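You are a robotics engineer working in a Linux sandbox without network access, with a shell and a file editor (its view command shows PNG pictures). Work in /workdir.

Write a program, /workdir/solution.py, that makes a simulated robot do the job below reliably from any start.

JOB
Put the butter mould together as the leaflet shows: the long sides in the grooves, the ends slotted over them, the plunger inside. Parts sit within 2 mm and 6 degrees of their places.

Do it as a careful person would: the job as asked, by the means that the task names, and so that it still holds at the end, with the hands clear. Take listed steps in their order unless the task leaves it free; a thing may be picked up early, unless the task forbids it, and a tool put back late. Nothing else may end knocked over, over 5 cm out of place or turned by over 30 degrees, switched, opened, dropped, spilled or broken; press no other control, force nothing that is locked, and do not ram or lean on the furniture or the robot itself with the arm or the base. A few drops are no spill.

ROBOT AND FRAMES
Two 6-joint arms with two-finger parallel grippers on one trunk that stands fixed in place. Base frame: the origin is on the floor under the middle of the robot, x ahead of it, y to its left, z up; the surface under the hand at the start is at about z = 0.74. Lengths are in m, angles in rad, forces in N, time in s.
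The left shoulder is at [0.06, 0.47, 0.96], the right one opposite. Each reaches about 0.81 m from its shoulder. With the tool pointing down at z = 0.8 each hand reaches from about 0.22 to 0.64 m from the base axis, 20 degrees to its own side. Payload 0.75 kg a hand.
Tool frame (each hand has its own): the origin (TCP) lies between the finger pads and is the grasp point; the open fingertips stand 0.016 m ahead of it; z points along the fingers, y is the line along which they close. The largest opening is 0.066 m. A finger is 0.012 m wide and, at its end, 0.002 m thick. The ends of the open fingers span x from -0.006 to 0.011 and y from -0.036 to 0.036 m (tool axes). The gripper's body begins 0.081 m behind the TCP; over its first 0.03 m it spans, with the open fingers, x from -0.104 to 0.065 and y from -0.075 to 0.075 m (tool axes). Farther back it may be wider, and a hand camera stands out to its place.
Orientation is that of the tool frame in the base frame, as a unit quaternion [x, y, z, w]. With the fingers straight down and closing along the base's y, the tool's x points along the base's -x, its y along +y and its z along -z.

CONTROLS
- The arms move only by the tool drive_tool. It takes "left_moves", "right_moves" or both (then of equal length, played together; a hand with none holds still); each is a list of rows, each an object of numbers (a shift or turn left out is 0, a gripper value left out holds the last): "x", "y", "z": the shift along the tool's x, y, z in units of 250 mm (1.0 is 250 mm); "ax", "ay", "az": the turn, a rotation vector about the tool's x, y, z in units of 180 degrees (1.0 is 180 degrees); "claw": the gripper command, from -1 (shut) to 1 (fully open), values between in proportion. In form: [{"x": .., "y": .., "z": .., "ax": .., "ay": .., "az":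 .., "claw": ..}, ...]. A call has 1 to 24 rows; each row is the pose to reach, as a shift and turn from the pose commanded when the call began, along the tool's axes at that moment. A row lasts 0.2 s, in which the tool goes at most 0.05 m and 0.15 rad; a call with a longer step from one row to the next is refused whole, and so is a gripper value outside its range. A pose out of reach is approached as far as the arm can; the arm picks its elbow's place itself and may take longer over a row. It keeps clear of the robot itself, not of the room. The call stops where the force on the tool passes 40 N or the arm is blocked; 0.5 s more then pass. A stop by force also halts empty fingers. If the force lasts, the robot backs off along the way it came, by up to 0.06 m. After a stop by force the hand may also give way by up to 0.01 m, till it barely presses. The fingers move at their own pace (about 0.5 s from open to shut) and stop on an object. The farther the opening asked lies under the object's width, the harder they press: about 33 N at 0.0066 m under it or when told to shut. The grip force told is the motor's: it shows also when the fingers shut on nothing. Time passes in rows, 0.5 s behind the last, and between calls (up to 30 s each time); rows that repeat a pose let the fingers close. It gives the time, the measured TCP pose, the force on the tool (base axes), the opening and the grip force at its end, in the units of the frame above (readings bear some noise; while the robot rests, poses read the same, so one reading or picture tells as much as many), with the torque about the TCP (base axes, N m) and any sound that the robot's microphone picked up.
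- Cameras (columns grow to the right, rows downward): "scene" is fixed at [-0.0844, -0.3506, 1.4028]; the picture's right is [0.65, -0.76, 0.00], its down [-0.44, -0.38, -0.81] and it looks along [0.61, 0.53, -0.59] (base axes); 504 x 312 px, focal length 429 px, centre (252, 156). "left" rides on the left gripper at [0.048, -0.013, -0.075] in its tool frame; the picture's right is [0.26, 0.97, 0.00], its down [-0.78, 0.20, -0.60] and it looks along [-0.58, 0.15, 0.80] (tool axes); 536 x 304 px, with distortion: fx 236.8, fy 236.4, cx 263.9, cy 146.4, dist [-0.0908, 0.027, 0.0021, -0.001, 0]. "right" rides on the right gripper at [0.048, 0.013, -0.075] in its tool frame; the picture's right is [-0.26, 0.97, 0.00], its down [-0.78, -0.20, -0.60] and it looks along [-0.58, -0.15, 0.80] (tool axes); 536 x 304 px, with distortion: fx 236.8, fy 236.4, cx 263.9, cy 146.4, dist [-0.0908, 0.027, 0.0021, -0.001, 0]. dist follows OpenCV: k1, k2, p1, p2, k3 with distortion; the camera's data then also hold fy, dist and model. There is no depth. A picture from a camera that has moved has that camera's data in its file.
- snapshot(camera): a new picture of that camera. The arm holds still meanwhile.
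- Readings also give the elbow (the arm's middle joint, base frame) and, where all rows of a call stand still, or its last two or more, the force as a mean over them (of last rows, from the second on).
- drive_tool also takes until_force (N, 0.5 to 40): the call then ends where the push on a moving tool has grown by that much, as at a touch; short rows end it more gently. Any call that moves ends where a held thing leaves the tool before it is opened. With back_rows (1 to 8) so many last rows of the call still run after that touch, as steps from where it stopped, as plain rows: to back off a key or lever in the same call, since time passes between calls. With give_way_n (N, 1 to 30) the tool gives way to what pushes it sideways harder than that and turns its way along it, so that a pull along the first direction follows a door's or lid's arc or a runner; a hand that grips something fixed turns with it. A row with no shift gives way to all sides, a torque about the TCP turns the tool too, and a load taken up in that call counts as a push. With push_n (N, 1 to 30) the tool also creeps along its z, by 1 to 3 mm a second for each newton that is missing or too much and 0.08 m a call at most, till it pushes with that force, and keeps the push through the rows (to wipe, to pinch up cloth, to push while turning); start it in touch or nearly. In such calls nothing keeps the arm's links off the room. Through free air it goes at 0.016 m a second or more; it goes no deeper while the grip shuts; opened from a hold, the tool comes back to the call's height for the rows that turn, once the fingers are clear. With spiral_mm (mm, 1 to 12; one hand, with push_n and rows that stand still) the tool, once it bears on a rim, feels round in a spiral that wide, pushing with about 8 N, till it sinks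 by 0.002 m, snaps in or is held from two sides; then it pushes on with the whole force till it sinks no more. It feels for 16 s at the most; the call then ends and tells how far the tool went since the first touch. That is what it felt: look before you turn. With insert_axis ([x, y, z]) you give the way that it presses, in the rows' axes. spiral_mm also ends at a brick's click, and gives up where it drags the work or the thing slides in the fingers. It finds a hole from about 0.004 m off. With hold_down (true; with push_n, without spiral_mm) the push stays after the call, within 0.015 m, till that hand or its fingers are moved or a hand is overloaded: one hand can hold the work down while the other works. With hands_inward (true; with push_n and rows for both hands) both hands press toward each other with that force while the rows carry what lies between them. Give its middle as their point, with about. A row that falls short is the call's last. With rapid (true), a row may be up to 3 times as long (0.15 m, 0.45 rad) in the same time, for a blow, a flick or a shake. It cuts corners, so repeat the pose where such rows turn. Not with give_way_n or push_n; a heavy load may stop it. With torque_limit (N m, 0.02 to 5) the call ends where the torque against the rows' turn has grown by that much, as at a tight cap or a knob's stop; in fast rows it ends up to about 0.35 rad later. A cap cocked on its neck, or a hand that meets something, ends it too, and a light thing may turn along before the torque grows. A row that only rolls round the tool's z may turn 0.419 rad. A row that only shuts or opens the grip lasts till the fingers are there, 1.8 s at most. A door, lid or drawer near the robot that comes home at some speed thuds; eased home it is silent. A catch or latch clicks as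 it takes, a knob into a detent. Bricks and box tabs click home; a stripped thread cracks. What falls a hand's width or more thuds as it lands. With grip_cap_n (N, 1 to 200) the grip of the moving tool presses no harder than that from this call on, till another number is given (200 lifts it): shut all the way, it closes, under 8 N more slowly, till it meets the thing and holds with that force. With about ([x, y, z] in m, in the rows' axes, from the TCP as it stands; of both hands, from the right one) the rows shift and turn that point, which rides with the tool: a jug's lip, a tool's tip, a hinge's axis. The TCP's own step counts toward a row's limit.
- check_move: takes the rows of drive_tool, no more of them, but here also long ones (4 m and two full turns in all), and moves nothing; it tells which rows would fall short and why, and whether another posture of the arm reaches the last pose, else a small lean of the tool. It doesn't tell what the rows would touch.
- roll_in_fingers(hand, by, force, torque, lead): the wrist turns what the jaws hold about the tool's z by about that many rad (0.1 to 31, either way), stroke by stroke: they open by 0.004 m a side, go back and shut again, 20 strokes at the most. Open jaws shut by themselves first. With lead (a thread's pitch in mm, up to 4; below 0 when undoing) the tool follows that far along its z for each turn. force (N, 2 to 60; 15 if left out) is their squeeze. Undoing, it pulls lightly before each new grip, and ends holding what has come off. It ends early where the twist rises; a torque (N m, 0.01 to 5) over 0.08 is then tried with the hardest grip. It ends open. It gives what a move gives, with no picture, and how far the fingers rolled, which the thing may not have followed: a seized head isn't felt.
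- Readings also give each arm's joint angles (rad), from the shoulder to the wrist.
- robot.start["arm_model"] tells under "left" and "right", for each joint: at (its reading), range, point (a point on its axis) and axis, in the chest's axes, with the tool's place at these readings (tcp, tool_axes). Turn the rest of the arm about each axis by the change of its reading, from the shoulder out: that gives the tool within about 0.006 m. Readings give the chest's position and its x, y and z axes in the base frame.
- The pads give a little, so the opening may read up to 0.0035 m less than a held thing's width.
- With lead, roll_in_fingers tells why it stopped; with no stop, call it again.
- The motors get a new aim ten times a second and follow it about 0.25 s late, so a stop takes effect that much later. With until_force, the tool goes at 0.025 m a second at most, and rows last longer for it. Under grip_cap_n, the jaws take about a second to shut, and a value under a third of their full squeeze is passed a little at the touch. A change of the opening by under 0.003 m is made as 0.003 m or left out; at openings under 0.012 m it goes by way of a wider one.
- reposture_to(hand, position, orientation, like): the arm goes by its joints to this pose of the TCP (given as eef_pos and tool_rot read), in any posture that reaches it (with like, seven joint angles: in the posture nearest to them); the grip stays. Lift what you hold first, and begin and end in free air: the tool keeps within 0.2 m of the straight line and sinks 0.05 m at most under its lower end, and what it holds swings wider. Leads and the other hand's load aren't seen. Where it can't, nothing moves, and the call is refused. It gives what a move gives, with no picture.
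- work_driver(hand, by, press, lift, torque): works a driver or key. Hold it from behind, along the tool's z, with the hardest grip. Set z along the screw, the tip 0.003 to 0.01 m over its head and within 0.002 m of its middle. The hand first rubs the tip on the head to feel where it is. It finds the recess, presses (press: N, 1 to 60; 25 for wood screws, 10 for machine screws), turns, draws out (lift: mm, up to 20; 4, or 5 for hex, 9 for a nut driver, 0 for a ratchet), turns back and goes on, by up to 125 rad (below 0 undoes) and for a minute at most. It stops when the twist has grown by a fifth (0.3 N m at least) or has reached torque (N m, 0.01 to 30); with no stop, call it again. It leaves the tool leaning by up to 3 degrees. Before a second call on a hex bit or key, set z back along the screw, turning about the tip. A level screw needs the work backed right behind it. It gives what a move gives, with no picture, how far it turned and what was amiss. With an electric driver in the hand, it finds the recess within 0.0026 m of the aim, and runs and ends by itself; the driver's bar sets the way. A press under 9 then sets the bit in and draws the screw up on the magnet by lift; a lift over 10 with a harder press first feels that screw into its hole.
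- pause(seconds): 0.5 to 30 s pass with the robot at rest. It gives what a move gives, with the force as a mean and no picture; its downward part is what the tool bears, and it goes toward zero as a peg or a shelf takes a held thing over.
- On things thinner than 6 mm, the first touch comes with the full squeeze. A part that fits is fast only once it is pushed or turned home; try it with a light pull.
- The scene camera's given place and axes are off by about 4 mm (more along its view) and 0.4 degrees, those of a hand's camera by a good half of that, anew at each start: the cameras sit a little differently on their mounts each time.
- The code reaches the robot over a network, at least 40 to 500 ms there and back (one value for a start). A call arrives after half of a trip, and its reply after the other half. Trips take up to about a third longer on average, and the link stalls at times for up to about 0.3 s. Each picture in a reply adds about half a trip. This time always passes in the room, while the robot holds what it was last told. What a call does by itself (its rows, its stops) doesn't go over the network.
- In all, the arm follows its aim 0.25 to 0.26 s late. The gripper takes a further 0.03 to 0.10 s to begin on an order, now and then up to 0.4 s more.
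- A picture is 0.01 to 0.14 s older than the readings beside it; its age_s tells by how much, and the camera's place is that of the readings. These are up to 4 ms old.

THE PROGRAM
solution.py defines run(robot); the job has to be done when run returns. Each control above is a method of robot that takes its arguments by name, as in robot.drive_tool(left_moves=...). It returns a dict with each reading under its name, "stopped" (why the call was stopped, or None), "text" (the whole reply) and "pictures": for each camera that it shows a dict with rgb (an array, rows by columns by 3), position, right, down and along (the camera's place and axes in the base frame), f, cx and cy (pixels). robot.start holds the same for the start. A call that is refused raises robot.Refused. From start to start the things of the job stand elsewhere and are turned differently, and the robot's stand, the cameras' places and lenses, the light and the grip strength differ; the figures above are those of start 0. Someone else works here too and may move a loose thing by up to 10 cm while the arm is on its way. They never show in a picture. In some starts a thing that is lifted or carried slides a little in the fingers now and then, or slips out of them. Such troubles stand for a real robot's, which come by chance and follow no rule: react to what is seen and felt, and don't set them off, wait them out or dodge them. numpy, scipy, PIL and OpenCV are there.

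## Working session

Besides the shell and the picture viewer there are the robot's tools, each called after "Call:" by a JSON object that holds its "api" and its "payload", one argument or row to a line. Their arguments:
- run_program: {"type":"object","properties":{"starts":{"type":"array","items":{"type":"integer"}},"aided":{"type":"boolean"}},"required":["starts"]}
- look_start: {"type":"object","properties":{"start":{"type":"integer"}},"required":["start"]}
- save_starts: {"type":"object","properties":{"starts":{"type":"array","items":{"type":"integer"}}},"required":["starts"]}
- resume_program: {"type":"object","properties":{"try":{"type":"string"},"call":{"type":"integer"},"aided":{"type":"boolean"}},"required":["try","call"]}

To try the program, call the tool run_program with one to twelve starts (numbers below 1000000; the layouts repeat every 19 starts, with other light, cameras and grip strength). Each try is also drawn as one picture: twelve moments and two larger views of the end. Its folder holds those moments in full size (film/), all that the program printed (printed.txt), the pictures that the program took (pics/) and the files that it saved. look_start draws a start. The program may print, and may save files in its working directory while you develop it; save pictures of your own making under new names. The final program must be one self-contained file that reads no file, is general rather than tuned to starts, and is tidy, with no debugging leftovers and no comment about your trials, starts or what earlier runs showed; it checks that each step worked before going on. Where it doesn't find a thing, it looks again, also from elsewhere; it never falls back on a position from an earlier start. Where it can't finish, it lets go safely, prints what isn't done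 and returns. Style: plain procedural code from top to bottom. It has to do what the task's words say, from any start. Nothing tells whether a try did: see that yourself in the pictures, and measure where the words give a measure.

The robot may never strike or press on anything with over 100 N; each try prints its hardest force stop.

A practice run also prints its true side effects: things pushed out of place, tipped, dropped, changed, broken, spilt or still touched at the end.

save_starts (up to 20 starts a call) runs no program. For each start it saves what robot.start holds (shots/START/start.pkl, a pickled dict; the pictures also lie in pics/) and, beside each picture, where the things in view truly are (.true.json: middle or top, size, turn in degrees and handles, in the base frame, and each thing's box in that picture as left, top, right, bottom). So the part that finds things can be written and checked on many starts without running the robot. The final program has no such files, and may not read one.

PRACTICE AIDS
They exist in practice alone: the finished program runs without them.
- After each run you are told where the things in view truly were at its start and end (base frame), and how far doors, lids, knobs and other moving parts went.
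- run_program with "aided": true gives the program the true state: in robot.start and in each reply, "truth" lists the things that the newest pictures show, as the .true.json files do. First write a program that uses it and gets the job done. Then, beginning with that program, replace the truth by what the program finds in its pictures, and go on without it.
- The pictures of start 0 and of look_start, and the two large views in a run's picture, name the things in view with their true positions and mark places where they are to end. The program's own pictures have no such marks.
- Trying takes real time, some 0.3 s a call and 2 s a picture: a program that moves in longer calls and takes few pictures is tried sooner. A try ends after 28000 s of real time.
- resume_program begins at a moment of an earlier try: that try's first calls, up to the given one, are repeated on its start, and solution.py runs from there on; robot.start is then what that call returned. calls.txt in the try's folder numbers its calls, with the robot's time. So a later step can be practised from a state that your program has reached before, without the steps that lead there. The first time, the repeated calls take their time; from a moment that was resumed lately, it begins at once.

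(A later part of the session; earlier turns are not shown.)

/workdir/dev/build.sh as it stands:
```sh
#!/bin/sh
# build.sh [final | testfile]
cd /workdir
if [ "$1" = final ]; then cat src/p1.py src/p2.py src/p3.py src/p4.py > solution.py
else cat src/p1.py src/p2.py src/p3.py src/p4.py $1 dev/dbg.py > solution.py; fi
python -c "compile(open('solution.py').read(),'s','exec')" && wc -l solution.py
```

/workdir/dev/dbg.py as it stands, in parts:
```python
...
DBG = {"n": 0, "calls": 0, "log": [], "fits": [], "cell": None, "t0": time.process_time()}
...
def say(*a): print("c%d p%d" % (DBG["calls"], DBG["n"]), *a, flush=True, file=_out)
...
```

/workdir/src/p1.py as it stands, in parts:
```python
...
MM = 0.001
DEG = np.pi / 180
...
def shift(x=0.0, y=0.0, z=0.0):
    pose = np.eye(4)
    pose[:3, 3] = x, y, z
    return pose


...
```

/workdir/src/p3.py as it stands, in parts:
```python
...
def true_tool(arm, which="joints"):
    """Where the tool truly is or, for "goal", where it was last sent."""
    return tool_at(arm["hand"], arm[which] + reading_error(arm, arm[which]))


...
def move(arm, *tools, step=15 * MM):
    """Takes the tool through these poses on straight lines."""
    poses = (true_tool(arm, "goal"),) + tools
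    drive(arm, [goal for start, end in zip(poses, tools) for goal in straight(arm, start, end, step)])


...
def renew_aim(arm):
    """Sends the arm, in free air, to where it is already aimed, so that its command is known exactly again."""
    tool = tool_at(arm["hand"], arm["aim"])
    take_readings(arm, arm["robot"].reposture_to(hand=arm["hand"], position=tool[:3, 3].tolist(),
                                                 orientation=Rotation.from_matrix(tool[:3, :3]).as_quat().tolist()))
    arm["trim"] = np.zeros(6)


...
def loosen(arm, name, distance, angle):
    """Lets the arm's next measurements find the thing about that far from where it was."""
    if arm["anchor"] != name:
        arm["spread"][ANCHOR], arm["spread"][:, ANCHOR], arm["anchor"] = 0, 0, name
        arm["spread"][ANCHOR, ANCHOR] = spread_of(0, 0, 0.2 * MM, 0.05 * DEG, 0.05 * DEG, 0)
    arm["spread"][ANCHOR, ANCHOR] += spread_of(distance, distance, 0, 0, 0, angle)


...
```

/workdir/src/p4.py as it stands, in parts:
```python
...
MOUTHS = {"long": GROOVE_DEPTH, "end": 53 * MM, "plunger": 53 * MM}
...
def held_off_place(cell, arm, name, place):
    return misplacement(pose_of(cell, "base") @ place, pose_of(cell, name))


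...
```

```bash
cd /workdir; cat src/p4.py; cat dev/dbg.py
```

```text
# ---------------------------------------------------------------- handling the parts

GRIPS = {"long": shift(20 * MM, 0, LONG_HEIGHT - 8 * MM), "end": shift(z=END_HEIGHT - 8 * MM),
         "plunger": shift(z=KNOB_Z)}
WIDTHS = {"long": THICK, "end": THICK, "plunger": 28 * MM}
# Middle, width and gripping height of the strip between a groove and the outer side.
RIMS = {"base": (53.3 * MM, 28.5 * MM, 33 * MM), "block": (41.8 * MM, 16.5 * MM, 29 * MM)}
ACROSS = turn("z", np.pi / 2)
# The places on the base, and how far above its place each kind of part meets the mouth that it goes into.
PLACES = {"long": [shift(0, side * GROOVE_Y, BASE_TOP - GROOVE_DEPTH) for side in (1, -1)],
          "end": [shift(side * NOTCH_X, 0, BASE_TOP) @ ACROSS for side in (1, -1)],
          "plunger": [shift(z=BASE_TOP)]}
MOUTHS = {"long": GROOVE_DEPTH, "end": 53 * MM, "plunger": 53 * MM}


def other_arm(cell, arm):
    return cell["arms"]["right" if arm["hand"] == "left" else "left"]


def put_on(cell, name, holder, pose):
    """Notes that the part is at this pose now, on that holder."""
    if holder in cell["arms"]:
        pose = inv(true_camera(cell["arms"][holder])) @ pose
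    elif holder:
        pose = inv(pose_of(cell, holder)) @ pose
    cell["things"][name].update(on=holder, pose=pose)


def grip_on(cell, arm, name):
    """The tool's pose in the frame of the part that it holds."""
    return inv(true_mount(arm) @ cell["things"][name]["pose"])


def clearance(cell, name, pose):
    """How far the thing would be from all else on the table at this pose."""
    own = carry(pose, shape_of(cell, name)["points"][::5])[:, :2]
    rest = np.vstack([carry(pose_of(cell, other), shape_of(cell, other)["points"][::5])[:, :2]
                      for other in things_on(cell, None) if other != name])
    return norm(own[:, None] - rest, axis=2).min()


def plan_grip(arm, pose, grip, most=36 * DEG, rise=30 * MM):
    """The tool's pose in the part's frame, leaning along the part as little as the arm's reach allows; or None."""
    for lean in np.arange(0, most + DEG, 3 * DEG):
        tool = inv(pose) @ facing(arm, pose) @ grip @ POINT_DOWN @ turn("y", -lean)
        if reaches(arm, pose @ tool, rise):
            return tool
    return None


def plan_part_grip(arm, kind, pose, most=36 * DEG):
    """The plunger's round knob can be taken from any side, but best with the fingers in line with its plate."""
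    if kind != "plunger":
        return plan_grip(arm, pose, GRIPS[kind], most)
    x, y, _ = SHOULDER[arm["hand"]] - pose[:3, 3]
    for swivel, limit in ((ACROSS, min(most, 9 * DEG)), (turn("z", np.arctan2(y, x) - yaw_of(pose)), most)):
        grip = plan_grip(arm, pose @ swivel, GRIPS[kind], limit)
        if grip is not None:
            return swivel @ grip
    return None


def close_in(cell, arm, name, grip, opening, tolerance):
    """Brings the open hand down to the grip on a thing on the table, measuring the thing again on the way."""
    for attempt in range(7):
        target = pose_of(cell, name) @ grip
        distance, angle = apart(true_tool(arm), target)
        if attempt and distance < tolerance and angle < 1.2 * DEG:
            return
        if not attempt or norm((true_tool(arm) - target)[:2, 3]) > 15 * MM or angle > 10 * DEG:
            travel(arm, shift(z=55 * MM) @ target, opening)
        else:
            settle(arm, target, 30 * MM)
        if not sight(cell, arm, take_view(arm), name):
            raise RuntimeError(f"the {name} was lost from sight")
    raise RuntimeError(f"the hand didn't get to its place at the {name}")


def let_go(arm, opening):
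    relax(arm)
    set_fingers(arm, opening)
    move(arm, true_tool(arm, "goal") @ shift(z=-45 * MM), step=10 * MM)


def check_hold(cell, arm, view, name):
    """Measures the part in the fingers again, since it may have slid."""
    thing = cell["things"][name]
    if abs(arm["opening"] - WIDTHS[thing["kind"]]) > 4 * MM:
        raise RuntimeError(f"the {name} isn't in the fingers")
    axes = np.kron(np.eye(2), grip_on(cell, arm, name)[:3, :3])
    fit = measure_part(cell, arm, view, name, axes @ spread_of(MM, MM, MM, 0.7 * DEG, DEG, 0.7 * DEG) @ axes.T)
    if fit["good"]:
        thing["pose"] = fit["pose"]
    return fit["good"]


def pick_up(cell, arm, name, grip):
    thing = cell["things"][name]
    holder, width = thing["on"] or name, WIDTHS[thing["kind"]]
    close_in(cell, arm, holder, (thing["pose"] if thing["on"] else np.eye(4)) @ grip, width + 26 * MM, 2.2 * MM)
    in_tool = inv(true_tool(arm)) @ pose_of(cell, name)
    in_tool = shift(y=-carry(in_tool, grip[:3, 3])[1]) @ in_tool
    set_fingers(arm, 0)
    if abs(arm["opening"] - width) > 4 * MM:
        let_go(arm, width + 26 * MM)
        raise RuntimeError(f"the fingers missed the {name}")
    put_on(cell, name, arm["hand"], true_tool(arm) @ in_tool)


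def lift(cell, arm, name):
    move(arm, shift(z=40 * MM) @ true_tool(arm, "goal"), step=8 * MM)
    check_hold(cell, arm, take_view(arm), name)


def drag(cell, arm, name, fits, farthest, widest_turn):
    """Takes the base or a draining block by its rim and draws it, as little as will do, to where fits(pose)."""
    pose = pose_of(cell, name)
    middle, width, height = RIMS[cell["things"][name]["kind"]]
    rim = shift(y=middle * np.sign(pose[:2, 1] @ (SHOULDER[arm["hand"]] - pose[:3, 3])[:2]))
    grips = (plan_grip(arm, pose @ rim, shift(along, 0, height), most)
             for along, most in ((0, 0), (20 * MM, 0), (35 * MM, 36 * DEG)))
    grip = next((rim @ grip for grip in grips if grip is not None), None)
    x, y, _ = SHOULDER[arm["hand"]] - pose[:3, 3]
    room = min(clearance(cell, name, pose) - 2 * MM, 25 * MM)
    moves = [(far, way, twist) for far in np.arange(0, farthest + MM, 10 * MM) for way in np.arange(-60, 61, 20) * DEG
             for twist in np.arange(-widest_turn, widest_turn + DEG, 5 * DEG)]
    for far, way, twist in sorted(moves, key=lambda move: move[0] + 0.002 * abs(move[1]) + 0.1 * abs(move[2])):
        step = far * np.array([np.cos(np.arctan2(y, x) + way), np.sin(np.arctan2(y, x) + way)])
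        path = [shift(*step * share) @ pose @ turn("z", twist * share) for share in (0.25, 0.5, 0.75, 1)]
        if grip is not None and fits(path[-1]) and min(clearance(cell, name, spot) for spot in path) > room:
            break
    else:
        raise RuntimeError(f"the {name} can't be brought within reach")
    close_in(cell, arm, name, grip, width + 7 * MM, 2.2 * MM)
    if apart(pose_of(cell, name), pose)[0] < 15 * MM:
        set_fingers(arm, 0)
        if abs(arm["opening"] - width) < 4 * MM:
            held = inv(true_tool(arm)) @ pose_of(cell, name)
            move(arm, path[-1] @ inv(pose) @ true_tool(arm, "goal"), step=8 * MM)
            pose = true_tool(arm) @ held
            cell["things"][name]["pose"] = on_table(*pose[:2, 3], yaw_of(pose))
            loosen(arm, name, 5 * MM, 2 * DEG)
    let_go(arm, width + 7 * MM)


def stand_aside(cell, arm, name):
    """Stands the held part on a free spot, from which the left hand can take it straight down."""
    kind, grip = cell["things"][name]["kind"], grip_on(cell, arm, name)
    best = (-1, None)
    for x in np.arange(0.30, 0.47, 0.02):
        for y in np.arange(-0.1, 0.7, 0.025):
            heading = np.arctan2(SHOULDER[arm["hand"]][1] - y, SHOULDER[arm["hand"]][0] - x)
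            for swing in (0, 0.6, -0.6):
                spot = on_table(x, y, heading + swing - yaw_of(grip))
                if reaches(arm, spot @ grip, 0.06) and reaches(cell["arms"]["left"], spot @ GRIPS[kind] @ POINT_DOWN, 0.1):
                    merit = min(clearance(cell, name, spot), 0.08) - 0.01 * abs(swing) - 0.02 * norm((spot - true_tool(arm))[:2, 3])
                    best = max(best, (merit, spot), key=lambda item: item[0])
    spot = best[1]
    travel(arm, shift(z=30 * MM) @ spot @ grip)
    check_hold(cell, arm, take_view(arm), name)
    grip = grip_on(cell, arm, name)
    settle(arm, shift(z=5 * MM) @ spot @ grip)
    move(arm, shift(z=-10 * MM) @ true_tool(arm, "goal"), step=2 * MM)
    pose = pose_of(cell, name)
    put_on(cell, name, None, on_table(*pose[:2, 3], yaw_of(pose)))
    let_go(arm, WIDTHS[kind] + 30 * MM)


def fetch(cell, name):
    """Gets the part into the left hand."""
    thing, left, right = cell["things"][name], cell["arms"]["left"], cell["arms"]["right"]
    for _ in range(6):
        pose, holder = pose_of(cell, name), thing["on"] or name
        arm = left
        if plan_part_grip(left, thing["kind"], shift(y=-10 * MM) @ pose, 18 * DEG) is None and pose[1, 3] < 0.05:
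            arm = right
        park(other_arm(cell, arm))
        look_at(cell, arm, holder)
        grip = plan_part_grip(arm, thing["kind"], pose_of(cell, name))
        if grip is None and holder != name:
            drag(cell, arm, holder, lambda spot: plan_part_grip(arm, thing["kind"], spot @ thing["pose"], 30 * DEG) is not None,
                 40 * MM, 20 * DEG)
        elif grip is not None:
            pick_up(cell, arm, name, grip)
            lift(cell, arm, name)
            if arm is left and grip[2, 2] < -np.cos(22 * DEG):
                return
            stand_aside(cell, arm, name)
    raise RuntimeError(f"the {name} is out of reach")


# ---------------------------------------------------------------- putting the mould together

def base_in_reach(arm, pose, spare=0.0):
    """Whether the arm reaches all the places straight down, with the base at this pose."""
    away = pose[:3, 3] - SHOULDER[arm["hand"]]
    pose = shift(*spare * away[:2] / norm(away[:2])) @ pose
    return all(reaches(arm, facing(arm, pose @ place) @ GRIPS[kind] @ POINT_DOWN, MOUTHS[kind] + 35 * MM)
               for kind in PLACES for place in PLACES[kind])


def bring_base(cell):
    left = cell["arms"]["left"]
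    for _ in range(4):
        look_at(cell, left, "base")
        if base_in_reach(left, pose_of(cell, "base")):
            return
        drag(cell, left, "base", lambda pose: base_in_reach(left, pose, 15 * MM), 0.25, 0)
    raise RuntimeError("the base is out of reach")


def misplacement(place, pose):
    """The shift and turn of a part from its place; both ways round are alike."""
    pose = inv(place) @ pose
    return to_vector(pose if pose[0, 0] > 0 else pose @ HALF_TURN)


def held_off_place(cell, arm, name, place):
    return misplacement(pose_of(cell, "base") @ place, pose_of(cell, name))


def measure_work(cell, arm, name):
    """Measures the base and the held part in one picture."""
    view = take_view(arm)
    if not sight(cell, arm, view, "base"):
        raise RuntimeError("the base was lost from sight")
    check_hold(cell, arm, view, name)


def mouth_of(cell, kind, place):
    """The place, moved to suit where the parts already on the base truly stand."""
    def off(kind):
        poses = [cell["things"][name]["pose"] for name in things_on(cell, "base") if cell["things"][name]["kind"] == kind]
        return np.mean([pose[:2, 3] for pose in poses], axis=0)

    if kind == "long":
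        return place
    return shift(off("long" if kind == "end" else "end")[0], off("long")[1]) @ place


def fit_in(cell, name, place):
    """Puts the part that the left hand holds into its place."""
    arm, thing = cell["arms"]["left"], cell["things"][name]
    kind = thing["kind"]
    mouth = mouth_of(cell, kind, place)
    if (pose_of(cell, "base") @ mouth @ grip_on(cell, arm, name))[:2, 0] @ (SHOULDER["left"] - pose_of(cell, "base")[:3, 3])[:2] < 0:
        mouth = mouth @ HALF_TURN

    def tool_over(height):
        return pose_of(cell, "base") @ mouth @ shift(z=height) @ grip_on(cell, arm, name)

    for attempt in range(4):
        for back, height in ((60 * MM, 70 * MM), (50 * MM, 20 * MM)):
            tool = tool_over(MOUTHS[kind] + height)
            tool = shift(*back * tool[:2, 0]) @ tool
            travel(arm, tool) if height > 30 * MM else settle(arm, tool)
            measure_work(cell, arm, name)
        for count in range(9):
            settle(arm, tool_over(MOUTHS[kind] + 2.5 * MM))
            if count < 2:
                measure_work(cell, arm, name)
            off = held_off_place(cell, arm, name, mouth)
            say("HOVER", off / np.repeat([MM, DEG], 3))
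            if count and norm(off[:2]) < (0.5 + 0.1 * count) * MM and abs(off[5]) < 0.3 * DEG:
                break
        depth = MOUTHS[kind] + 2.5 * MM
        for stage in (8 * MM, 24 * MM, 30 * MM):
            down = min(stage, depth + 3 * MM)
            depth -= down
            if down > 0.5 * MM:
                move(arm, shift(z=-down) @ true_tool(arm, "goal"), step=2.5 * MM)
                off = held_off_place(cell, arm, name, mouth)
                say("DOWN", depth / MM, off / np.repeat([MM, DEG], 3))
                if off[2] > max(depth, 0) + 3.5 * MM:
                    break
        felt = off[2] > 2.5 * MM
        if felt:
            relax(arm)
            feel_for_hole(arm)
            say("FELT", held_off_place(cell, arm, name, mouth) / np.repeat([MM, DEG], 3))
        loosen(arm, "base", 2 * MM, 0.5 * DEG)
        relax(arm)
        measure_work(cell, arm, name)
        off = held_off_place(cell, arm, name, place)
        say("SEAT", name, attempt, off / np.repeat([MM, DEG], 3))
        if off[2] < 2.5 * MM and abs(off[3:5]).max() < 3 * DEG:
            put_on(cell, name, "base", pose_of(cell, "base") @ place @ shift(*off[:2]))
            let_go(arm, WIDTHS[kind] + 24 * MM)
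            if felt:
                renew_aim(arm)
            return
        move(arm, shift(z=MOUTHS[kind] + 25 * MM - off[2]) @ true_tool(arm), step=8 * MM)
        renew_aim(arm)
    raise RuntimeError(f"the {name} didn't go in")


def inspect(cell, name, place):
    """Measures how far the part is off its place."""
    left = cell["arms"]["left"]
    view = look_at(cell, left, "base", 0.21, yaw_of(facing(left, pose_of(cell, "base") @ turn("z", 50 * DEG))))
    fit = measure_part(cell, left, view, name, spread_of([2 * MM] * 3, [2 * DEG] * 3))
    off = misplacement(pose_of(cell, "base") @ place, true_camera(left) @ fit["pose"])
    say("INSPECT", name, fit["good"], off / np.repeat([MM, DEG], 3))
    put_on(cell, name, "base", pose_of(cell, "base") @ place @ shift(*off[:2]))


def run(robot):
    cell = {"robot": robot, "things": make_things(), "arms": {hand: make_arm(robot, hand) for hand in SHOULDER}}
    for arm in cell["arms"].values():
        park(arm)
    say(survey(cell, ["base", "long rack", "end rack", "plunger"]))
    bring_base(cell)
    for kind, places in PLACES.items():
        for place in places:
            names = [name for name, thing in cell["things"].items() if thing["kind"] == kind and thing["on"] != "base"]
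            name = min(names, key=lambda name: min(norm(pose_of(cell, name)[:3, 3] - shoulder) for shoulder in SHOULDER.values()))
            fetch(cell, name)
            fit_in(cell, name, place)
            inspect(cell, name, place)
    for name in things_on(cell, "base"):
        say(name, fmt(cell["things"][name]["pose"]))
    park(cell["arms"]["left"])


# ======== development hooks
import pickle, time, traceback, os
np.set_printoptions(linewidth=200, suppress=True, precision=2)
DBG = {"n": 0, "calls": 0, "log": [], "fits": [], "cell": None, "t0": time.process_time()}
def fmt(pose):
    v = to_vector(pose); return "[%.1f %.1f %.1f | %.2f %.2f %.2f]" % (*v[:3] / MM, *v[3:] / DEG)
_out = open("dbg.txt", "w")
def say(*a): print("c%d p%d" % (DBG["calls"], DBG["n"]), *a, flush=True, file=_out)
class Spy:
    def __init__(s, r): s.r = r; s.start = r.start; s.Refused = r.Refused
    def __getattr__(s, k):
        def f(**a):
            DBG["calls"] += 1
            o = getattr(s.r, k)(**a)
            DBG["reply"] = o
            if k == "snapshot":
                DBG["n"] += 1; DBG["truth"] = o.get("truth")
            elif o.get("stopped"): say("STOP", o["stopped"], o["left_eef_pos"], o["right_eef_pos"])
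            return o
        return f
_make_view = make_view
def make_view(picture):
    v = _make_view(picture)
    DBG["log"].append({"n": DBG["n"], "call": DBG["calls"], "picture": picture, "fits": []}); DBG["view"] = v
    return v
_hide = hide_fingers
def hide_fingers(view, tool, opening):
    DBG["log"][-1]["fingers"] = (tool, opening); _hide(view, tool, opening)
_fit_edges = fit_edges
def fit_edges(view, shape, guess, spread, others, *a, **k):
    f = _fit_edges(view, shape, guess, spread, others, *a, **k)
    small = lambda s: {k: (v.astype(np.float32) if k != "stuff" else v) for k, v in s.items()}
    DBG["log"][-1]["fits"].append(dict(shape=small(shape), guess=guess, spread=spread, a=a, k=k, fit=f,
                                       others=[({"boxes": s["boxes"], "stuff": s["stuff"]}, p) for s, p in others]))
    return f
_sight = sight
def sight(cell, arm, view, name):
    before = cell["things"][name]["pose"]; n = len(DBG["log"][-1]["fits"])
    ok = _sight(cell, arm, view, name); F = DBG["log"][-1]["fits"][n:]; f = F[-1]["fit"]
    say("sight", arm["hand"], name, "ok" if ok else "FAILED", "fits", len(F), "m%.2f s%.0f z%.1f" % (f["match"], f["support"], f.get("surprise", 0)),
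        "moved", fmt(inv(before) @ cell["things"][name]["pose"]), "sd", " ".join("%.2f" % v for v in np.sqrt(np.diag(f["spread"])) / np.repeat([MM, DEG], 3)))
    return ok
_measure_part = measure_part
def measure_part(cell, arm, view, name, spread):
    g = inv(true_camera(arm)) @ pose_of(cell, name); f = _measure_part(cell, arm, view, name, spread)
    say("part", name, "ok" if f["good"] else "FAILED", "m%.2f s%.0f" % (f["match"], f["support"]), "moved", fmt(inv(g) @ f["pose"]), "sd", " ".join("%.2f" % v for v in np.sqrt(np.diag(f["spread"])) / np.repeat([MM, DEG], 3)))
    return f
_make_arm = make_arm
def make_arm(robot, hand):
    DBG[hand] = _make_arm(robot, hand); return DBG[hand]
_run = run
def run(robot):
    try: _run(Spy(robot))
    finally:
        for h in ("left", "right"):
            if h in DBG: e = DBG[h]["errors"]; say(h, "offsets", e[OFFSET] / DEG, "mount", e[MOUNT] / np.repeat([MM, DEG], 3))
        print("cpu %.0f s, pictures %d" % (time.process_time() - DBG["t0"], DBG["n"]))
        pickle.dump(DBG["log"], open("log.pkl", "wb"))
```

```bash
cd /workdir; ls runs | tail; cat runs/016_start9/dbg.txt | cut -c1-190; tail -20 runs/016_start9/printed.txt
```

```text
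010_start2
011_start0
012_start3
012_start9
013_start9
014_start9
015_start9
016_start1
016_start3
016_start9
c5 p1 []
c7 p2 sight left base ok fits 1 m0.99 s409 z0.8 moved [-0.9 3.7 0.0 | -0.00 -0.00 0.62] sd 0.15 0.13 0.23 0.17 0.26 0.10
c9 p3 sight left long rack ok fits 1 m0.98 s240 z1.7 moved [-6.5 3.7 0.0 | -0.00 -0.00 0.14] sd 0.23 0.16 0.35 0.16 0.20 0.08
c11 p4 sight left long rack ok fits 1 m0.99 s211 z0.7 moved [1.1 0.3 -0.0 | -0.00 0.00 -0.47] sd 0.18 0.13 0.21 0.13 0.21 0.07
c13 p5 sight left long rack ok fits 1 m0.96 s181 z1.3 moved [-0.3 -0.5 -0.0 | -0.00 0.00 0.26] sd 0.12 0.10 0.10 0.10 0.13 0.06
c15 p6 sight left long rack ok fits 1 m0.97 s184 z1.0 moved [-0.2 -0.1 -0.0 | -0.00 -0.00 0.06] sd 0.10 0.08 0.09 0.09 0.09 0.06
c18 p7 part long 1 ok m0.97 s104 moved [-0.4 1.4 0.2 | -0.06 0.12 -0.09] sd 0.41 0.12 0.45 0.17 0.37 0.10
c21 p8 sight left base ok fits 1 m0.97 s160 z1.2 moved [-1.4 -3.6 -0.0 | 0.00 -0.00 -0.27] sd 0.14 0.24 0.40 0.37 0.23 0.14
c21 p8 part long 1 ok m0.92 s84 moved [-0.1 0.0 0.1 | 0.07 0.07 0.00] sd 0.42 0.14 0.46 0.18 0.38 0.11
c23 p9 sight left base ok fits 1 m0.96 s185 z1.3 moved [0.4 -1.1 0.0 | 0.00 0.00 -0.13] sd 0.08 0.15 0.22 0.27 0.13 0.09
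c23 p9 part long 1 ok m0.90 s77 moved [-0.2 -0.1 0.2 | -0.04 0.17 -0.05] sd 0.43 0.14 0.45 0.17 0.38 0.11
c25 p10 sight left base ok fits 1 m0.99 s166 z1.1 moved [0.3 -0.2 0.0 | 0.00 -0.00 -0.19] sd 0.19 0.10 0.16 0.17 0.12 0.12
c25 p10 part long 1 ok m0.90 s65 moved [-0.1 0.2 0.1 | 0.23 0.06 0.03] sd 0.43 0.25 0.46 0.27 0.39 0.11
c25 p10 HOVER [-1.48 -0.06  7.67  0.51  0.36 -0.1 ]
c27 p11 sight left base ok fits 1 m1.00 s187 z0.7 moved [-0.1 0.0 0.0 | 0.00 -0.00 -0.01] sd 0.18 0.09 0.14 0.13 0.12 0.11
c27 p11 part long 1 ok m0.93 s84 moved [0.1 0.1 0.1 | 0.04 -0.05 0.17] sd 0.42 0.12 0.46 0.17 0.39 0.11
c27 p11 HOVER [-2.74  1.15  9.3   0.21  0.02  0.05]
c28 p11 HOVER [ 0.03 -1.05  9.44 -0.25 -0.04  0.01]
c29 p11 HOVER [-0.55 -1.58  8.09 -0.46  0.07  0.11]
c30 p11 HOVER [-0.96  0.25  9.09  0.36 -0.08  0.11]
c31 p11 HOVER [ 0.18  0.01 10.7  -0.2   0.07  0.01]
c32 p11 DOWN 1.4999999999999996 [ 0.82 -0.11  1.82 -0.   -0.04  0.11]
c33 p11 DOWN -3.0 [ 0.77  0.25  0.83  0.09 -0.09  0.11]
c35 p12 sight left base ok fits 1 m1.00 s166 z0.5 moved [-0.2 -0.6 0.0 | 0.00 -0.00 -0.01] sd 0.18 0.10 0.13 0.13 0.12 0.15
c35 p12 part long 1 ok m0.89 s59 moved [-0.1 -0.1 -0.0 | -0.10 0.10 -0.12] sd 0.43 0.38 0.47 0.40 0.40 0.11
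c35 p12 SEAT long 1 0 [ 0.38 -0.39  0.82 -0.06 -0.11  0.01]
c40 p13 sight left base ok fits 1 m0.93 s244 z3.0 moved [-1.1 1.9 -0.0 | -0.01 -0.00 0.13] sd 0.12 0.13 0.26 0.12 0.13 0.09
c40 p13 part long 1 ok m0.91 s46 moved [-0.4 0.2 -0.8 | -0.32 0.29 -0.27] sd 0.70 1.05 1.45 0.91 0.81 0.40
c40 p13 INSPECT long 1 True [-0.05 -0.19 -0.76 -0.32  0.29 -0.27]
c42 p14 sight left long rack ok fits 1 m0.96 s123 z1.1 moved [2.5 1.1 0.0 | -0.01 -0.00 -0.24] sd 0.33 0.21 0.69 0.20 0.21 0.12
c44 p15 sight left long rack ok fits 1 m0.94 s153 z0.9 moved [-0.1 -0.3 -0.0 | 0.00 -0.00 0.07] sd 0.18 0.13 0.36 0.12 0.20 0.09
c46 p16 sight left long rack ok fits 1 m0.93 s168 z0.9 moved [-0.7 -0.0 0.0 | 0.00 -0.00 0.02] sd 0.12 0.09 0.20 0.08 0.13 0.05
c49 p17 part long 2 ok m0.97 s100 moved [0.6 1.3 1.0 | -0.47 -0.42 -0.44] sd 0.38 0.12 0.44 0.16 0.36 0.10
c52 p18 sight left base ok fits 1 m0.97 s134 z2.6 moved [-2.0 5.9 0.0 | -0.01 -0.00 -0.21] sd 0.15 0.31 0.64 0.17 0.23 0.20
c52 p18 part long 2 ok m0.92 s92 moved [0.0 0.0 0.2 | 0.11 0.03 -0.02] sd 0.38 0.14 0.41 0.17 0.34 0.10
c54 p19 sight left base ok fits 1 m0.92 s130 z1.3 moved [-0.2 0.3 0.0 | -0.00 -0.00 0.13] sd 0.11 0.11 0.22 0.12 0.13 0.09
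c54 p19 part long 2 ok m0.89 s77 moved [-0.2 0.1 0.2 | 0.09 0.21 -0.02] sd 0.40 0.16 0.43 0.19 0.36 0.11
c56 p20 sight left base ok fits 1 m1.00 s68 z0.5 moved [0.4 0.4 0.0 | -0.00 -0.00 -0.16] sd 0.63 0.11 0.17 0.15 0.14 0.12
c56 p20 part long 2 ok m0.91 s77 moved [-0.1 0.2 0.1 | 0.22 0.06 0.04] sd 0.41 0.14 0.45 0.18 0.38 0.11
c56 p20 HOVER [-1.02  0.84 10.37  0.24 -0.06  0.08]
c58 p21 sight left base ok fits 1 m1.00 s85 z0.3 moved [0.2 0.1 -0.0 | -0.00 0.00 -0.04] sd 0.61 0.10 0.16 0.15 0.15 0.11
c58 p21 part long 2 ok m0.94 s86 moved [-0.2 -0.0 0.1 | 0.05 0.11 0.08] sd 0.41 0.13 0.45 0.17 0.38 0.11
c58 p21 HOVER [-0.99  1.66 10.6   0.02  0.44 -0.1 ]
c59 p21 HOVER [ 0.48 -0.85  9.53 -0.31 -0.26  0.05]
c60 p21 HOVER [ 0.83 -0.31 10.03  0.16 -0.09 -0.05]
c61 p21 HOVER [-0.23  0.91  9.25  0.04  0.21  0.21]
c62 p21 HOVER [ 0.6  -1.28  7.2  -0.05  0.01  0.11]
c63 p21 HOVER [-0.12  0.65 11.65  0.15 -0.1  -0.15]
c64 p21 DOWN 1.4999999999999996 [ 0.43  0.88  7.95  0.26 -0.15 -0.15]
c66 p21 FELT [ 1.31  5.46  7.2   1.76  0.04 -0.46]
c68 p22 sight left base ok fits 1 m1.00 s83 z0.6 moved [0.5 1.0 0.0 | -0.00 0.00 0.02] sd 0.90 0.10 0.16 0.19 0.17 0.12
c68 p22 part long 2 ok m0.93 s86 moved [0.5 0.2 1.1 | 0.14 -0.63 0.10] sd 0.40 0.12 0.44 0.16 0.37 0.10
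c68 p22 SEAT long 2 0 [-1.13 -7.28  8.18 -2.07  0.42 -0.61]
c72 p23 sight left base ok fits 1 m0.96 s135 z1.4 moved [-0.3 0.2 0.0 | -0.00 -0.00 -0.12] sd 0.14 0.29 0.62 0.14 0.18 0.15
c72 p23 part long 2 ok m0.92 s91 moved [-0.0 -0.1 0.0 | 0.00 0.01 -0.04] sd 0.37 0.16 0.41 0.18 0.35 0.10
c74 p24 sight left base ok fits 1 m0.92 s134 z1.2 moved [-0.1 0.4 0.0 | -0.00 -0.00 0.12] sd 0.10 0.11 0.21 0.10 0.12 0.09
c74 p24 part long 2 ok m0.94 s79 moved [-0.1 0.0 0.1 | 0.07 0.12 0.03] sd 0.40 0.17 0.44 0.20 0.38 0.11
c76 p25 sight left base ok fits 1 m1.00 s64 z0.6 moved [-0.1 0.0 0.0 | -0.00 -0.00 0.01] sd 0.56 0.12 0.16 0.13 0.14 0.15
c76 p25 part long 2 ok m0.92 s78 moved [-0.1 0.1 0.1 | 0.16 0.05 0.01] sd 0.41 0.16 0.44 0.20 0.38 0.11
c76 p25 HOVER [-1.14 -1.23  9.41 -0.1   0.26 -0.07]
c78 p26 sight left base ok fits 1 m1.00 s86 z0.3 moved [0.2 0.1 -0.0 | -0.00 0.00 -0.04] sd 0.58 0.10 0.14 0.13 0.14 0.12
c78 p26 part long 2 ok m0.95 s88 moved [-0.1 -0.0 0.1 | 0.01 0.08 0.02] sd 0.41 0.12 0.44 0.16 0.38 0.11
c78 p26 HOVER [0.34 1.2  8.58 0.04 0.02 0.05]
c79 p26 HOVER [-0.68  0.54  9.53 -0.14  0.26 -0.04]
c80 p26 HOVER [-0.81  0.44 10.42  0.12  0.27 -0.04]
c81 p26 HOVER [ 0.24  0.49 10.88 -0.09  0.11 -0.2 ]
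c82 p26 DOWN 1.4999999999999996 [ 0.42 -0.6   2.69 -0.12 -0.25  0.21]
c83 p26 DOWN -3.0 [ 0.97 -0.29  1.36  0.14 -0.24  0.21]
c85 p27 sight left base ok fits 1 m0.95 s64 z0.5 moved [0.2 0.5 0.0 | -0.00 0.00 -0.09] sd 0.71 0.12 0.16 0.17 0.16 0.15
c85 p27 part long 2 ok m0.89 s66 moved [-0.0 -0.0 0.2 | -0.10 0.03 0.11] sd 0.41 0.34 0.45 0.36 0.39 0.11
c85 p27 SEAT long 2 1 [ 0.23 -0.38  1.66 -0.1   0.12  0.31]
c90 p28 sight left base ok fits 1 m0.91 s259 z2.0 moved [1.3 -0.1 -0.0 | 0.00 -0.00 -0.10] sd 0.10 0.11 0.23 0.11 0.13 0.09
c90 p28 part long 2 ok m0.92 s69 moved [-0.6 0.6 1.0 | -0.70 0.15 0.64] sd 0.39 0.95 0.54 0.96 0.76 0.69
c90 p28 INSPECT long 2 True [-0.34  0.24  0.96 -0.7   0.15  0.64]
c94 p29 sight right end rack ok fits 1 m0.92 s187 z1.6 moved [-3.4 -0.7 -0.0 | -0.00 -0.00 -1.05] sd 0.28 0.31 0.46 0.23 0.40 0.19
c96 p30 sight right end rack ok fits 1 m0.99 s124 z0.9 moved [-0.2 0.3 0.0 | 0.00 -0.00 -0.29] sd 0.43 0.18 0.30 0.19 0.48 0.12
c98 p31 sight right end rack ok fits 1 m0.95 s140 z0.8 moved [-0.5 -0.7 0.0 | 0.00 -0.00 0.03] sd 0.25 0.11 0.11 0.13 0.26 0.07
c101 p32 part end 2 ok m0.99 s81 moved [0.7 0.1 0.5 | -0.04 -0.72 0.21] sd 0.49 0.12 0.45 0.18 0.55 0.13
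c104 p33 part end 2 ok m0.98 s59 moved [-0.1 0.0 0.1 | -0.02 -0.20 -0.02] sd 0.51 0.13 0.49 0.19 0.61 0.16
c113 p34 sight left end 2 ok fits 1 m0.99 s88 z0.5 moved [0.2 0.6 -0.0 | -0.00 0.00 0.57] sd 0.27 0.57 1.13 0.28 0.30 0.34
c115 p35 sight left end 2 ok fits 1 m0.98 s108 z0.7 moved [-0.1 0.1 0.0 | -0.00 -0.00 0.06] sd 1.27 0.13 1.42 0.19 0.30 0.12
c117 p36 sight left end 2 ok fits 1 m0.99 s132 z0.6 moved [-0.5 -0.5 -0.0 | 0.00 -0.00 0.01] sd 0.66 0.09 0.44 0.12 0.27 0.08
c120 p37 part end 2 ok m0.98 s80 moved [-0.6 -1.3 1.4 | 0.73 0.60 -0.29] sd 0.30 0.13 0.40 0.18 0.55 0.14
c122 p38 sight left base ok fits 1 m0.91 s168 z1.0 moved [-0.3 -1.8 -0.0 | 0.00 -0.01 0.06] sd 0.43 0.18 0.86 0.19 0.21 0.14
c122 p38 part end 2 ok m0.59 s47 moved [0.0 -0.0 -0.1 | -0.16 0.25 -0.12] sd 0.38 0.19 0.60 0.23 0.74 0.19
c124 p39 sight left base ok fits 1 m0.94 s168 z0.9 moved [-0.4 -0.1 0.0 | 0.00 -0.00 0.11] sd 0.15 0.12 0.30 0.13 0.15 0.11
c124 p39 part end 2 ok m0.65 s44 moved [-0.2 -0.1 0.2 | -0.20 0.40 -0.06] sd 0.37 0.19 0.52 0.23 0.67 0.18
c126 p40 sight left base ok fits 2 m0.85 s113 z1.8 moved [-0.5 1.1 0.0 | 0.00 -0.01 0.10] sd 0.10 0.24 0.21 0.16 0.14 0.10
c126 p40 part end 2 FAILED m0.51 s42 moved [-0.1 -0.1 -0.4 | -0.09 0.37 0.02] sd 0.48 0.18 0.64 0.22 0.80 0.20
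c126 p40 HOVER [-1.36 -0.76 55.26  0.07  0.01 -0.45]
c128 p41 sight left base ok fits 1 m0.92 s127 z1.0 moved [-0.3 0.2 0.0 | 0.00 -0.00 0.03] sd 0.09 0.23 0.19 0.15 0.11 0.09
c128 p41 part end 2 FAILED m0.53 s43 moved [-0.1 -0.1 -0.4 | -0.17 0.45 -0.02] sd 0.48 0.18 0.64 0.22 0.80 0.20
c128 p41 HOVER [-0.03 -0.59 54.97 -0.12  0.01 -0.03]
c129 p41 DOWN 47.5 [ 0.72 -0.3  48.88 -0.13  0.08 -0.09]
c130 p41 DOWN 23.5 [-0.56  0.71 26.03  0.46  0.29  0.3 ]
c131 p41 DOWN -2.999999999999999 [-12.71  -0.57  17.95   0.1    2.84   0.3 ]
c133 p41 FELT [-11.54   0.78  14.05   0.39   2.34   1.25]
c135 p42 sight left base FAILED fits 5 m0.08 s9 z0.7 moved [0.0 0.0 0.0 | 0.00 -0.00 0.00] sd 0.35 0.56 0.80 0.21 0.23 0.26
c135 p42 left offsets [ 0.3   0.11  0.45 -0.02  0.26  2.45] mount [1.8  1.83 3.56 0.15 0.12 0.2 ]
c135 p42 right offsets [-1.24 -0.49  0.17  3.09  0.4  -1.32] mount [-1.43  3.81 -0.01  0.11  0.03  0.  ]
cpu 8 s, pictures 42
Traceback (most recent call last):
  File "solution.py", line 1220, in run
    try: _run(Spy(robot))
         ~~~~^^^^^^^^^^^^
  File "solution.py", line 1161, in run
    fit_in(cell, name, place)
    ~~~~~~^^^^^^^^^^^^^^^^^^^
  File "solution.py", line 1126, in fit_in
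    measure_work(cell, arm, name)
    ~~~~~~~~~~~~^^^^^^^^^^^^^^^^^
  File "solution.py", line 1069, in measure_work
    raise RuntimeError("the base was lost from sight")
RuntimeError: the base was lost from sight
```

View /workdir/runs/016_start9/film.png

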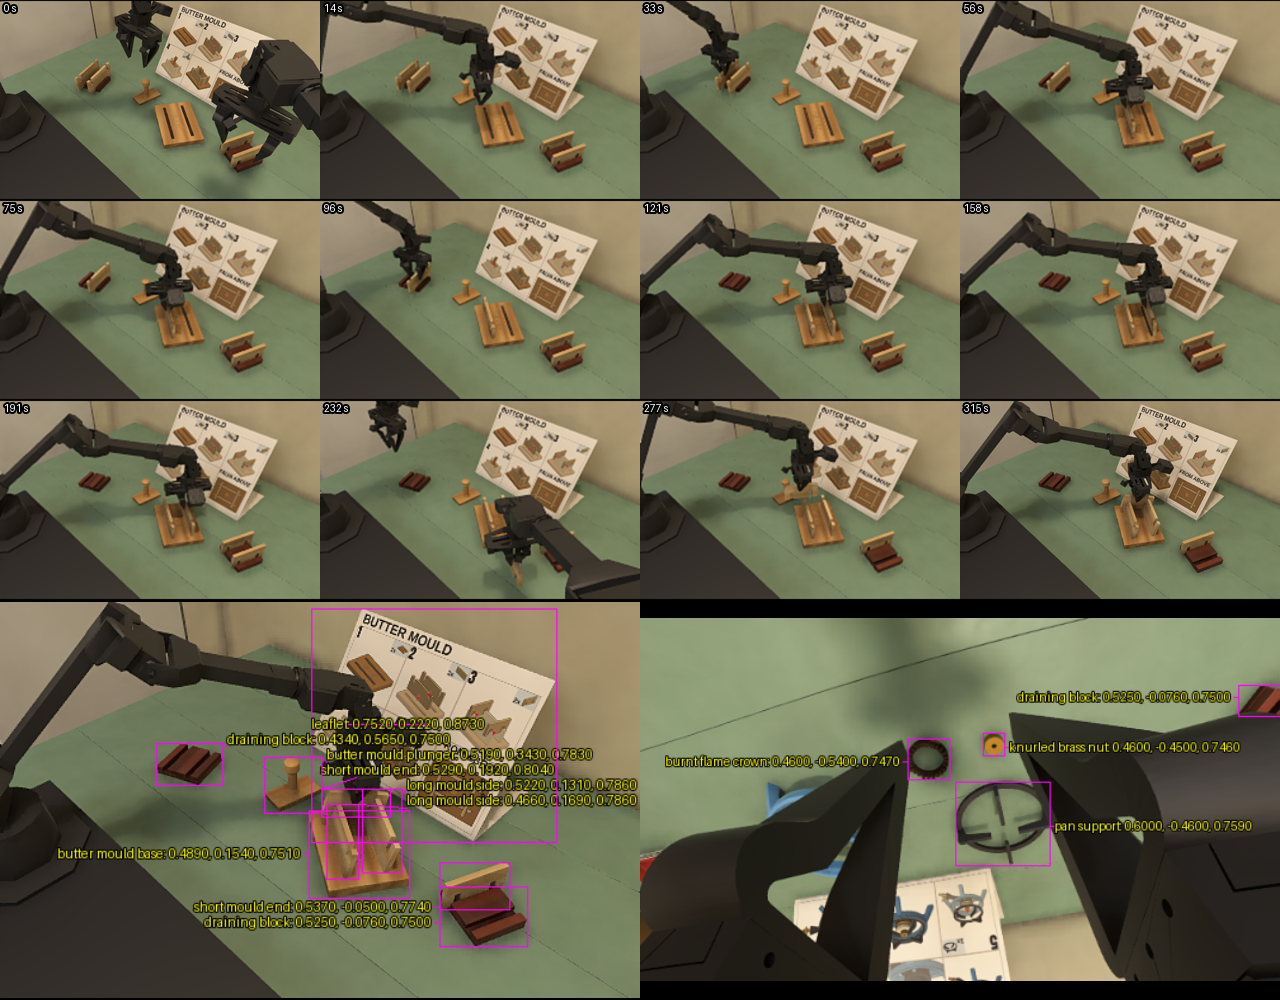

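```bash
cd /workdir; sed -n 120,140p runs/016_start9/calls.txt | cut -c1-260; python dev/ov.py runs/016_start9 2 1.3 39-42; ls runs/016_start9 runs/016_start9/film; cat dev/ov.py
```

```text
120 267.8 s snapshot
121 273.2 s drive_tool
122 273.7 s snapshot
123 277.0 s drive_tool
124 277.4 s snapshot
125 281.2 s drive_tool
126 281.6 s snapshot
127 285.2 s drive_tool
128 285.6 s snapshot
129 287.7 s drive_tool
130 290.6 s drive_tool
131 293.7 s drive_tool
132 294.8 s drive_tool
133 312.8 s drive_tool
134 313.9 s drive_tool
135 314.4 s snapshot
runs/016_start9:
calls.txt
dbg.txt
film
film.png
log.pkl
pics
printed.txt
solution.py

runs/016_start9/film:
00_0s.png
01_14s.png
02_33s.png
03_56s.png
04_75s.png
05_96s.png
06_121s.png
07_158s.png
08_191s.png
09_232s.png
10_277s.png
11_315s.png
"ov.py rundir cols scale n... : pictures with fitted edges (n = picture number, a-b ranges; r suffix raw)"
import sys,pickle
exec(open('/workdir/src/p1.py').read()+open('/workdir/src/p2.py').read())
from PIL import Image
def overlay(e,k=1,raw=False):
    v=make_view(e['picture'])
    if 'fingers' in e: hide_fingers(v,*e['fingers'])
    lin=v['linear']**(1/2.2)*np.array([112,126,98.]);im=np.clip(lin*1.1,0,255).astype(np.uint8)
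    if not raw: im[~v['valid']]=im[~v['valid']]//2+np.array([0,0,50],np.uint8)
    im=cv2.resize(im,None,fx=k,fy=k,interpolation=cv2.INTER_CUBIC)
    for f in ([] if raw else e['fits']):
        P=f['fit']['pose'];sh=f['shape'];ch,change,w=visible_edges(v,sh,P,f['others'])
        if not len(ch): continue
        pts=carry(P,sh['points'][ch]);px=project(v,pts);n,_=edge_normals(v,pts,sh['tangents'][ch]@P[:3,:3].T)
        off,clear=match_edges(v,px,n,change,2.5)
        for p,o,c,ww in zip(px,off,clear,w):
            col=(0,255,255) if c>.3 and abs(o)<1 else (255,0,0) if c>.3 else (255,0,255)
            q=((p+.5)*k-.5).round().astype(int);im[q[1]:q[1]+1+(k>1.4),q[0]:q[0]+1+(k>1.4)]=col
    cv2.putText(im,'p%d c%d '%(e['n'],e['call'])+' '.join('%.2f'%f['fit']['match'] for f in e['fits']),(4,16),0,.5,(255,255,0),1,cv2.LINE_AA)
    return cv2.resize(im,(int(600*k),int(336*k))) if im.shape[1]!=int(600*k) else im
if __name__=='__main__':
    L={e['n']:e for e in pickle.load(open(sys.argv[1]+'/log.pkl','rb'))};cols=int(sys.argv[2]);k=float(sys.argv[3]);ims=[]
    for a in sys.argv[4:]:
        raw=a.endswith('r');a=a.rstrip('r').split('-')
        ims+=[overlay(L[n],k,raw) for n in range(int(a[0]),int(a[-1])+1) if n in L]
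    ims=[cv2.resize(i,ims[0].shape[1::-1]) for i in ims]
    while len(ims)%cols: ims.append(ims[0]*0)
    Image.fromarray(np.vstack([np.hstack(ims[i:i+cols]) for i in range(0,len(ims),cols)])).save('/workdir/dev/z1.png')
```

View /workdir/dev/z1.png

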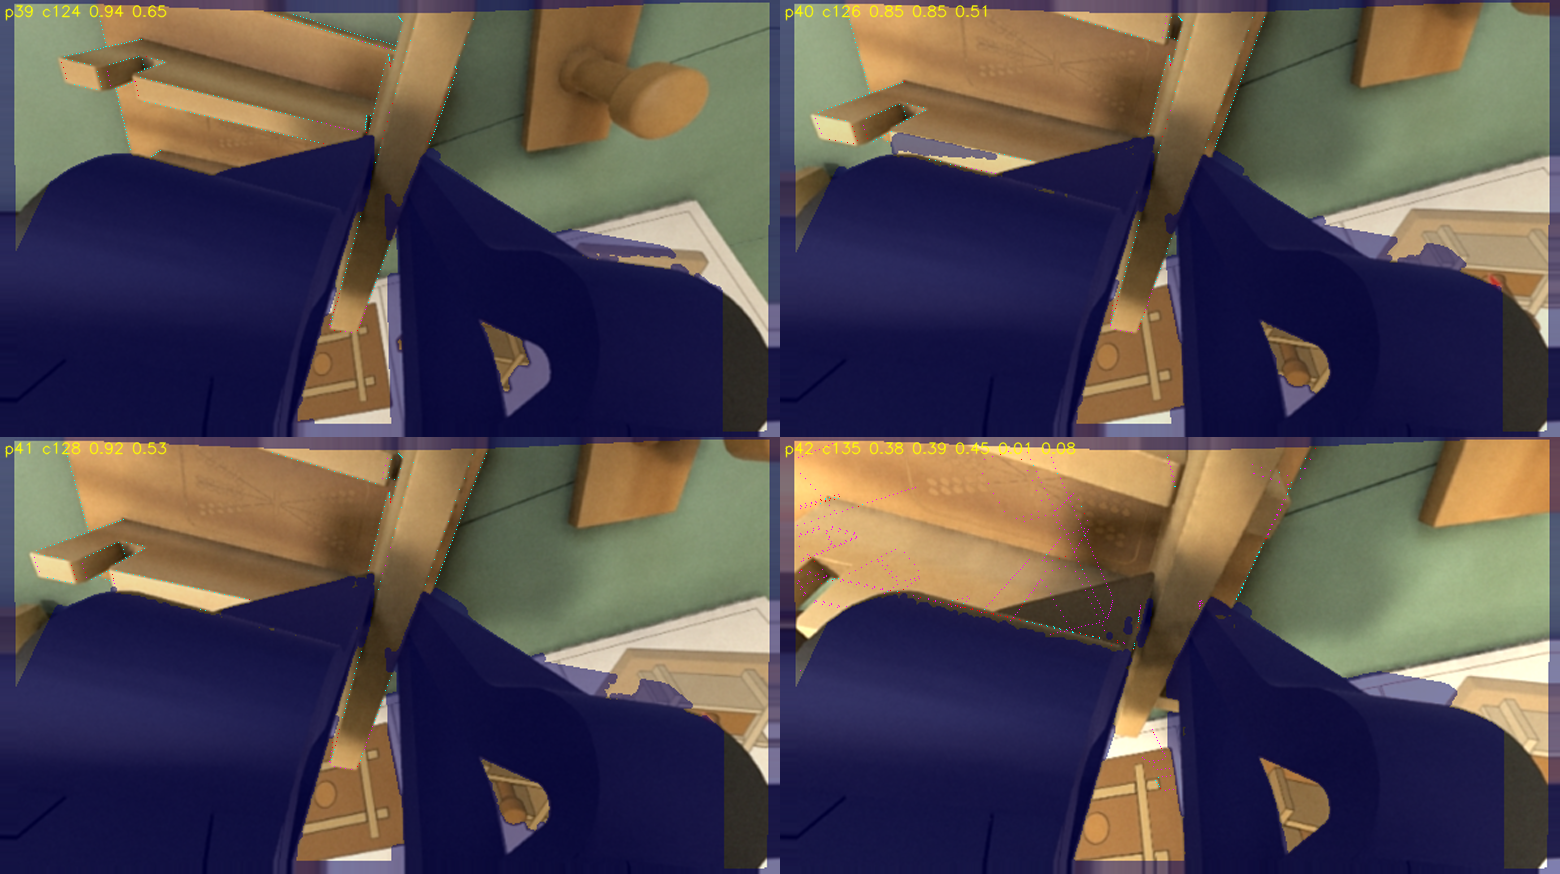

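```bash
cd /workdir; cat >> dev/dbg.py <<'EOF'
# checkpoints: runs/X/state.pkl = list of (calls, label, args, cell)
import copy
DBG["states"] = []
def checkpoint(cell, label, *args):
    c = copy.deepcopy({k: ({h: {a: b for a, b in arm.items() if a != "robot"} for h, arm in v.items()} if k == "arms" else v) for k, v in cell.items() if k != "robot"})
    DBG["states"].append((DBG["calls"], label, args, c)); say("CHECKPOINT", label, *[a for a in args if isinstance(a, str)])
    pickle.dump(DBG["states"], open("state.pkl", "wb"))
def restore(robot, rundir, call):
    _, label, args, cell = [s for s in pickle.load(open("/workdir/runs/%s/state.pkl" % rundir, "rb")) if s[0] == call][0]
    cell["robot"] = robot; DBG["calls"] = call
    for h, arm in cell["arms"].items(): arm["robot"] = robot; DBG[h] = arm
    return cell, args
def _mark(name):
    old = globals()[name]
    def new(cell, *a): checkpoint(cell, name, *a); return old(cell, *a)
    globals()[name] = new
for _n in ("fetch", "fit_in", "recover", "lower_in"):
    if _n in globals(): _mark(_n)
EOF
python - <<'EOF'
import re
s=open('/workdir/src/p4.py').read()
a=s.index("        depth = MOUTHS[kind] + 2.5 * MM\n")
b=s.index("        loosen(arm, \"base\", 2 * MM, 0.5 * DEG)\n")
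s=s[:a]+"        off = lower_in(cell, name, mouth)\n"+s[b:]
s=s.replace("""            if felt:
                renew_aim(arm)
""","").replace("""        move(arm, shift(z=MOUTHS[kind] + 25 * MM - off[2]) @ true_tool(arm), step=8 * MM)
        renew_aim(arm)
""","""        move(arm, shift(z=MOUTHS[kind] + 25 * MM - off[2]) @ true_tool(arm), step=8 * MM)
""").replace("for attempt in range(4):\n        for back","for attempt in range(6):\n        for back")
s=s.replace('''def fit_in(cell, name, place):''','''def lower_in(cell, name, mouth):
    """Lowers the held part in short steps till it is held up. Gives how far it is off its place then."""
    arm = cell["arms"]["left"]
    off = held_off_place(cell, arm, name, mouth)
    height = off[2]
    while off[2] - height < 3.5 * MM and height > -3 * MM:
        move(arm, shift(z=-4 * MM) @ true_tool(arm, "goal"), step=2.1 * MM)
        height -= 4 * MM
        off = held_off_place(cell, arm, name, mouth)
        say("DOWN %.1f" % (height / MM), off / np.repeat([MM, DEG], 3))
    return off


def fit_in(cell, name, place):''')
open('/workdir/src/p4.py','w').write(s)
EOF
dev/build.sh
```

```text
1239 solution.py
```

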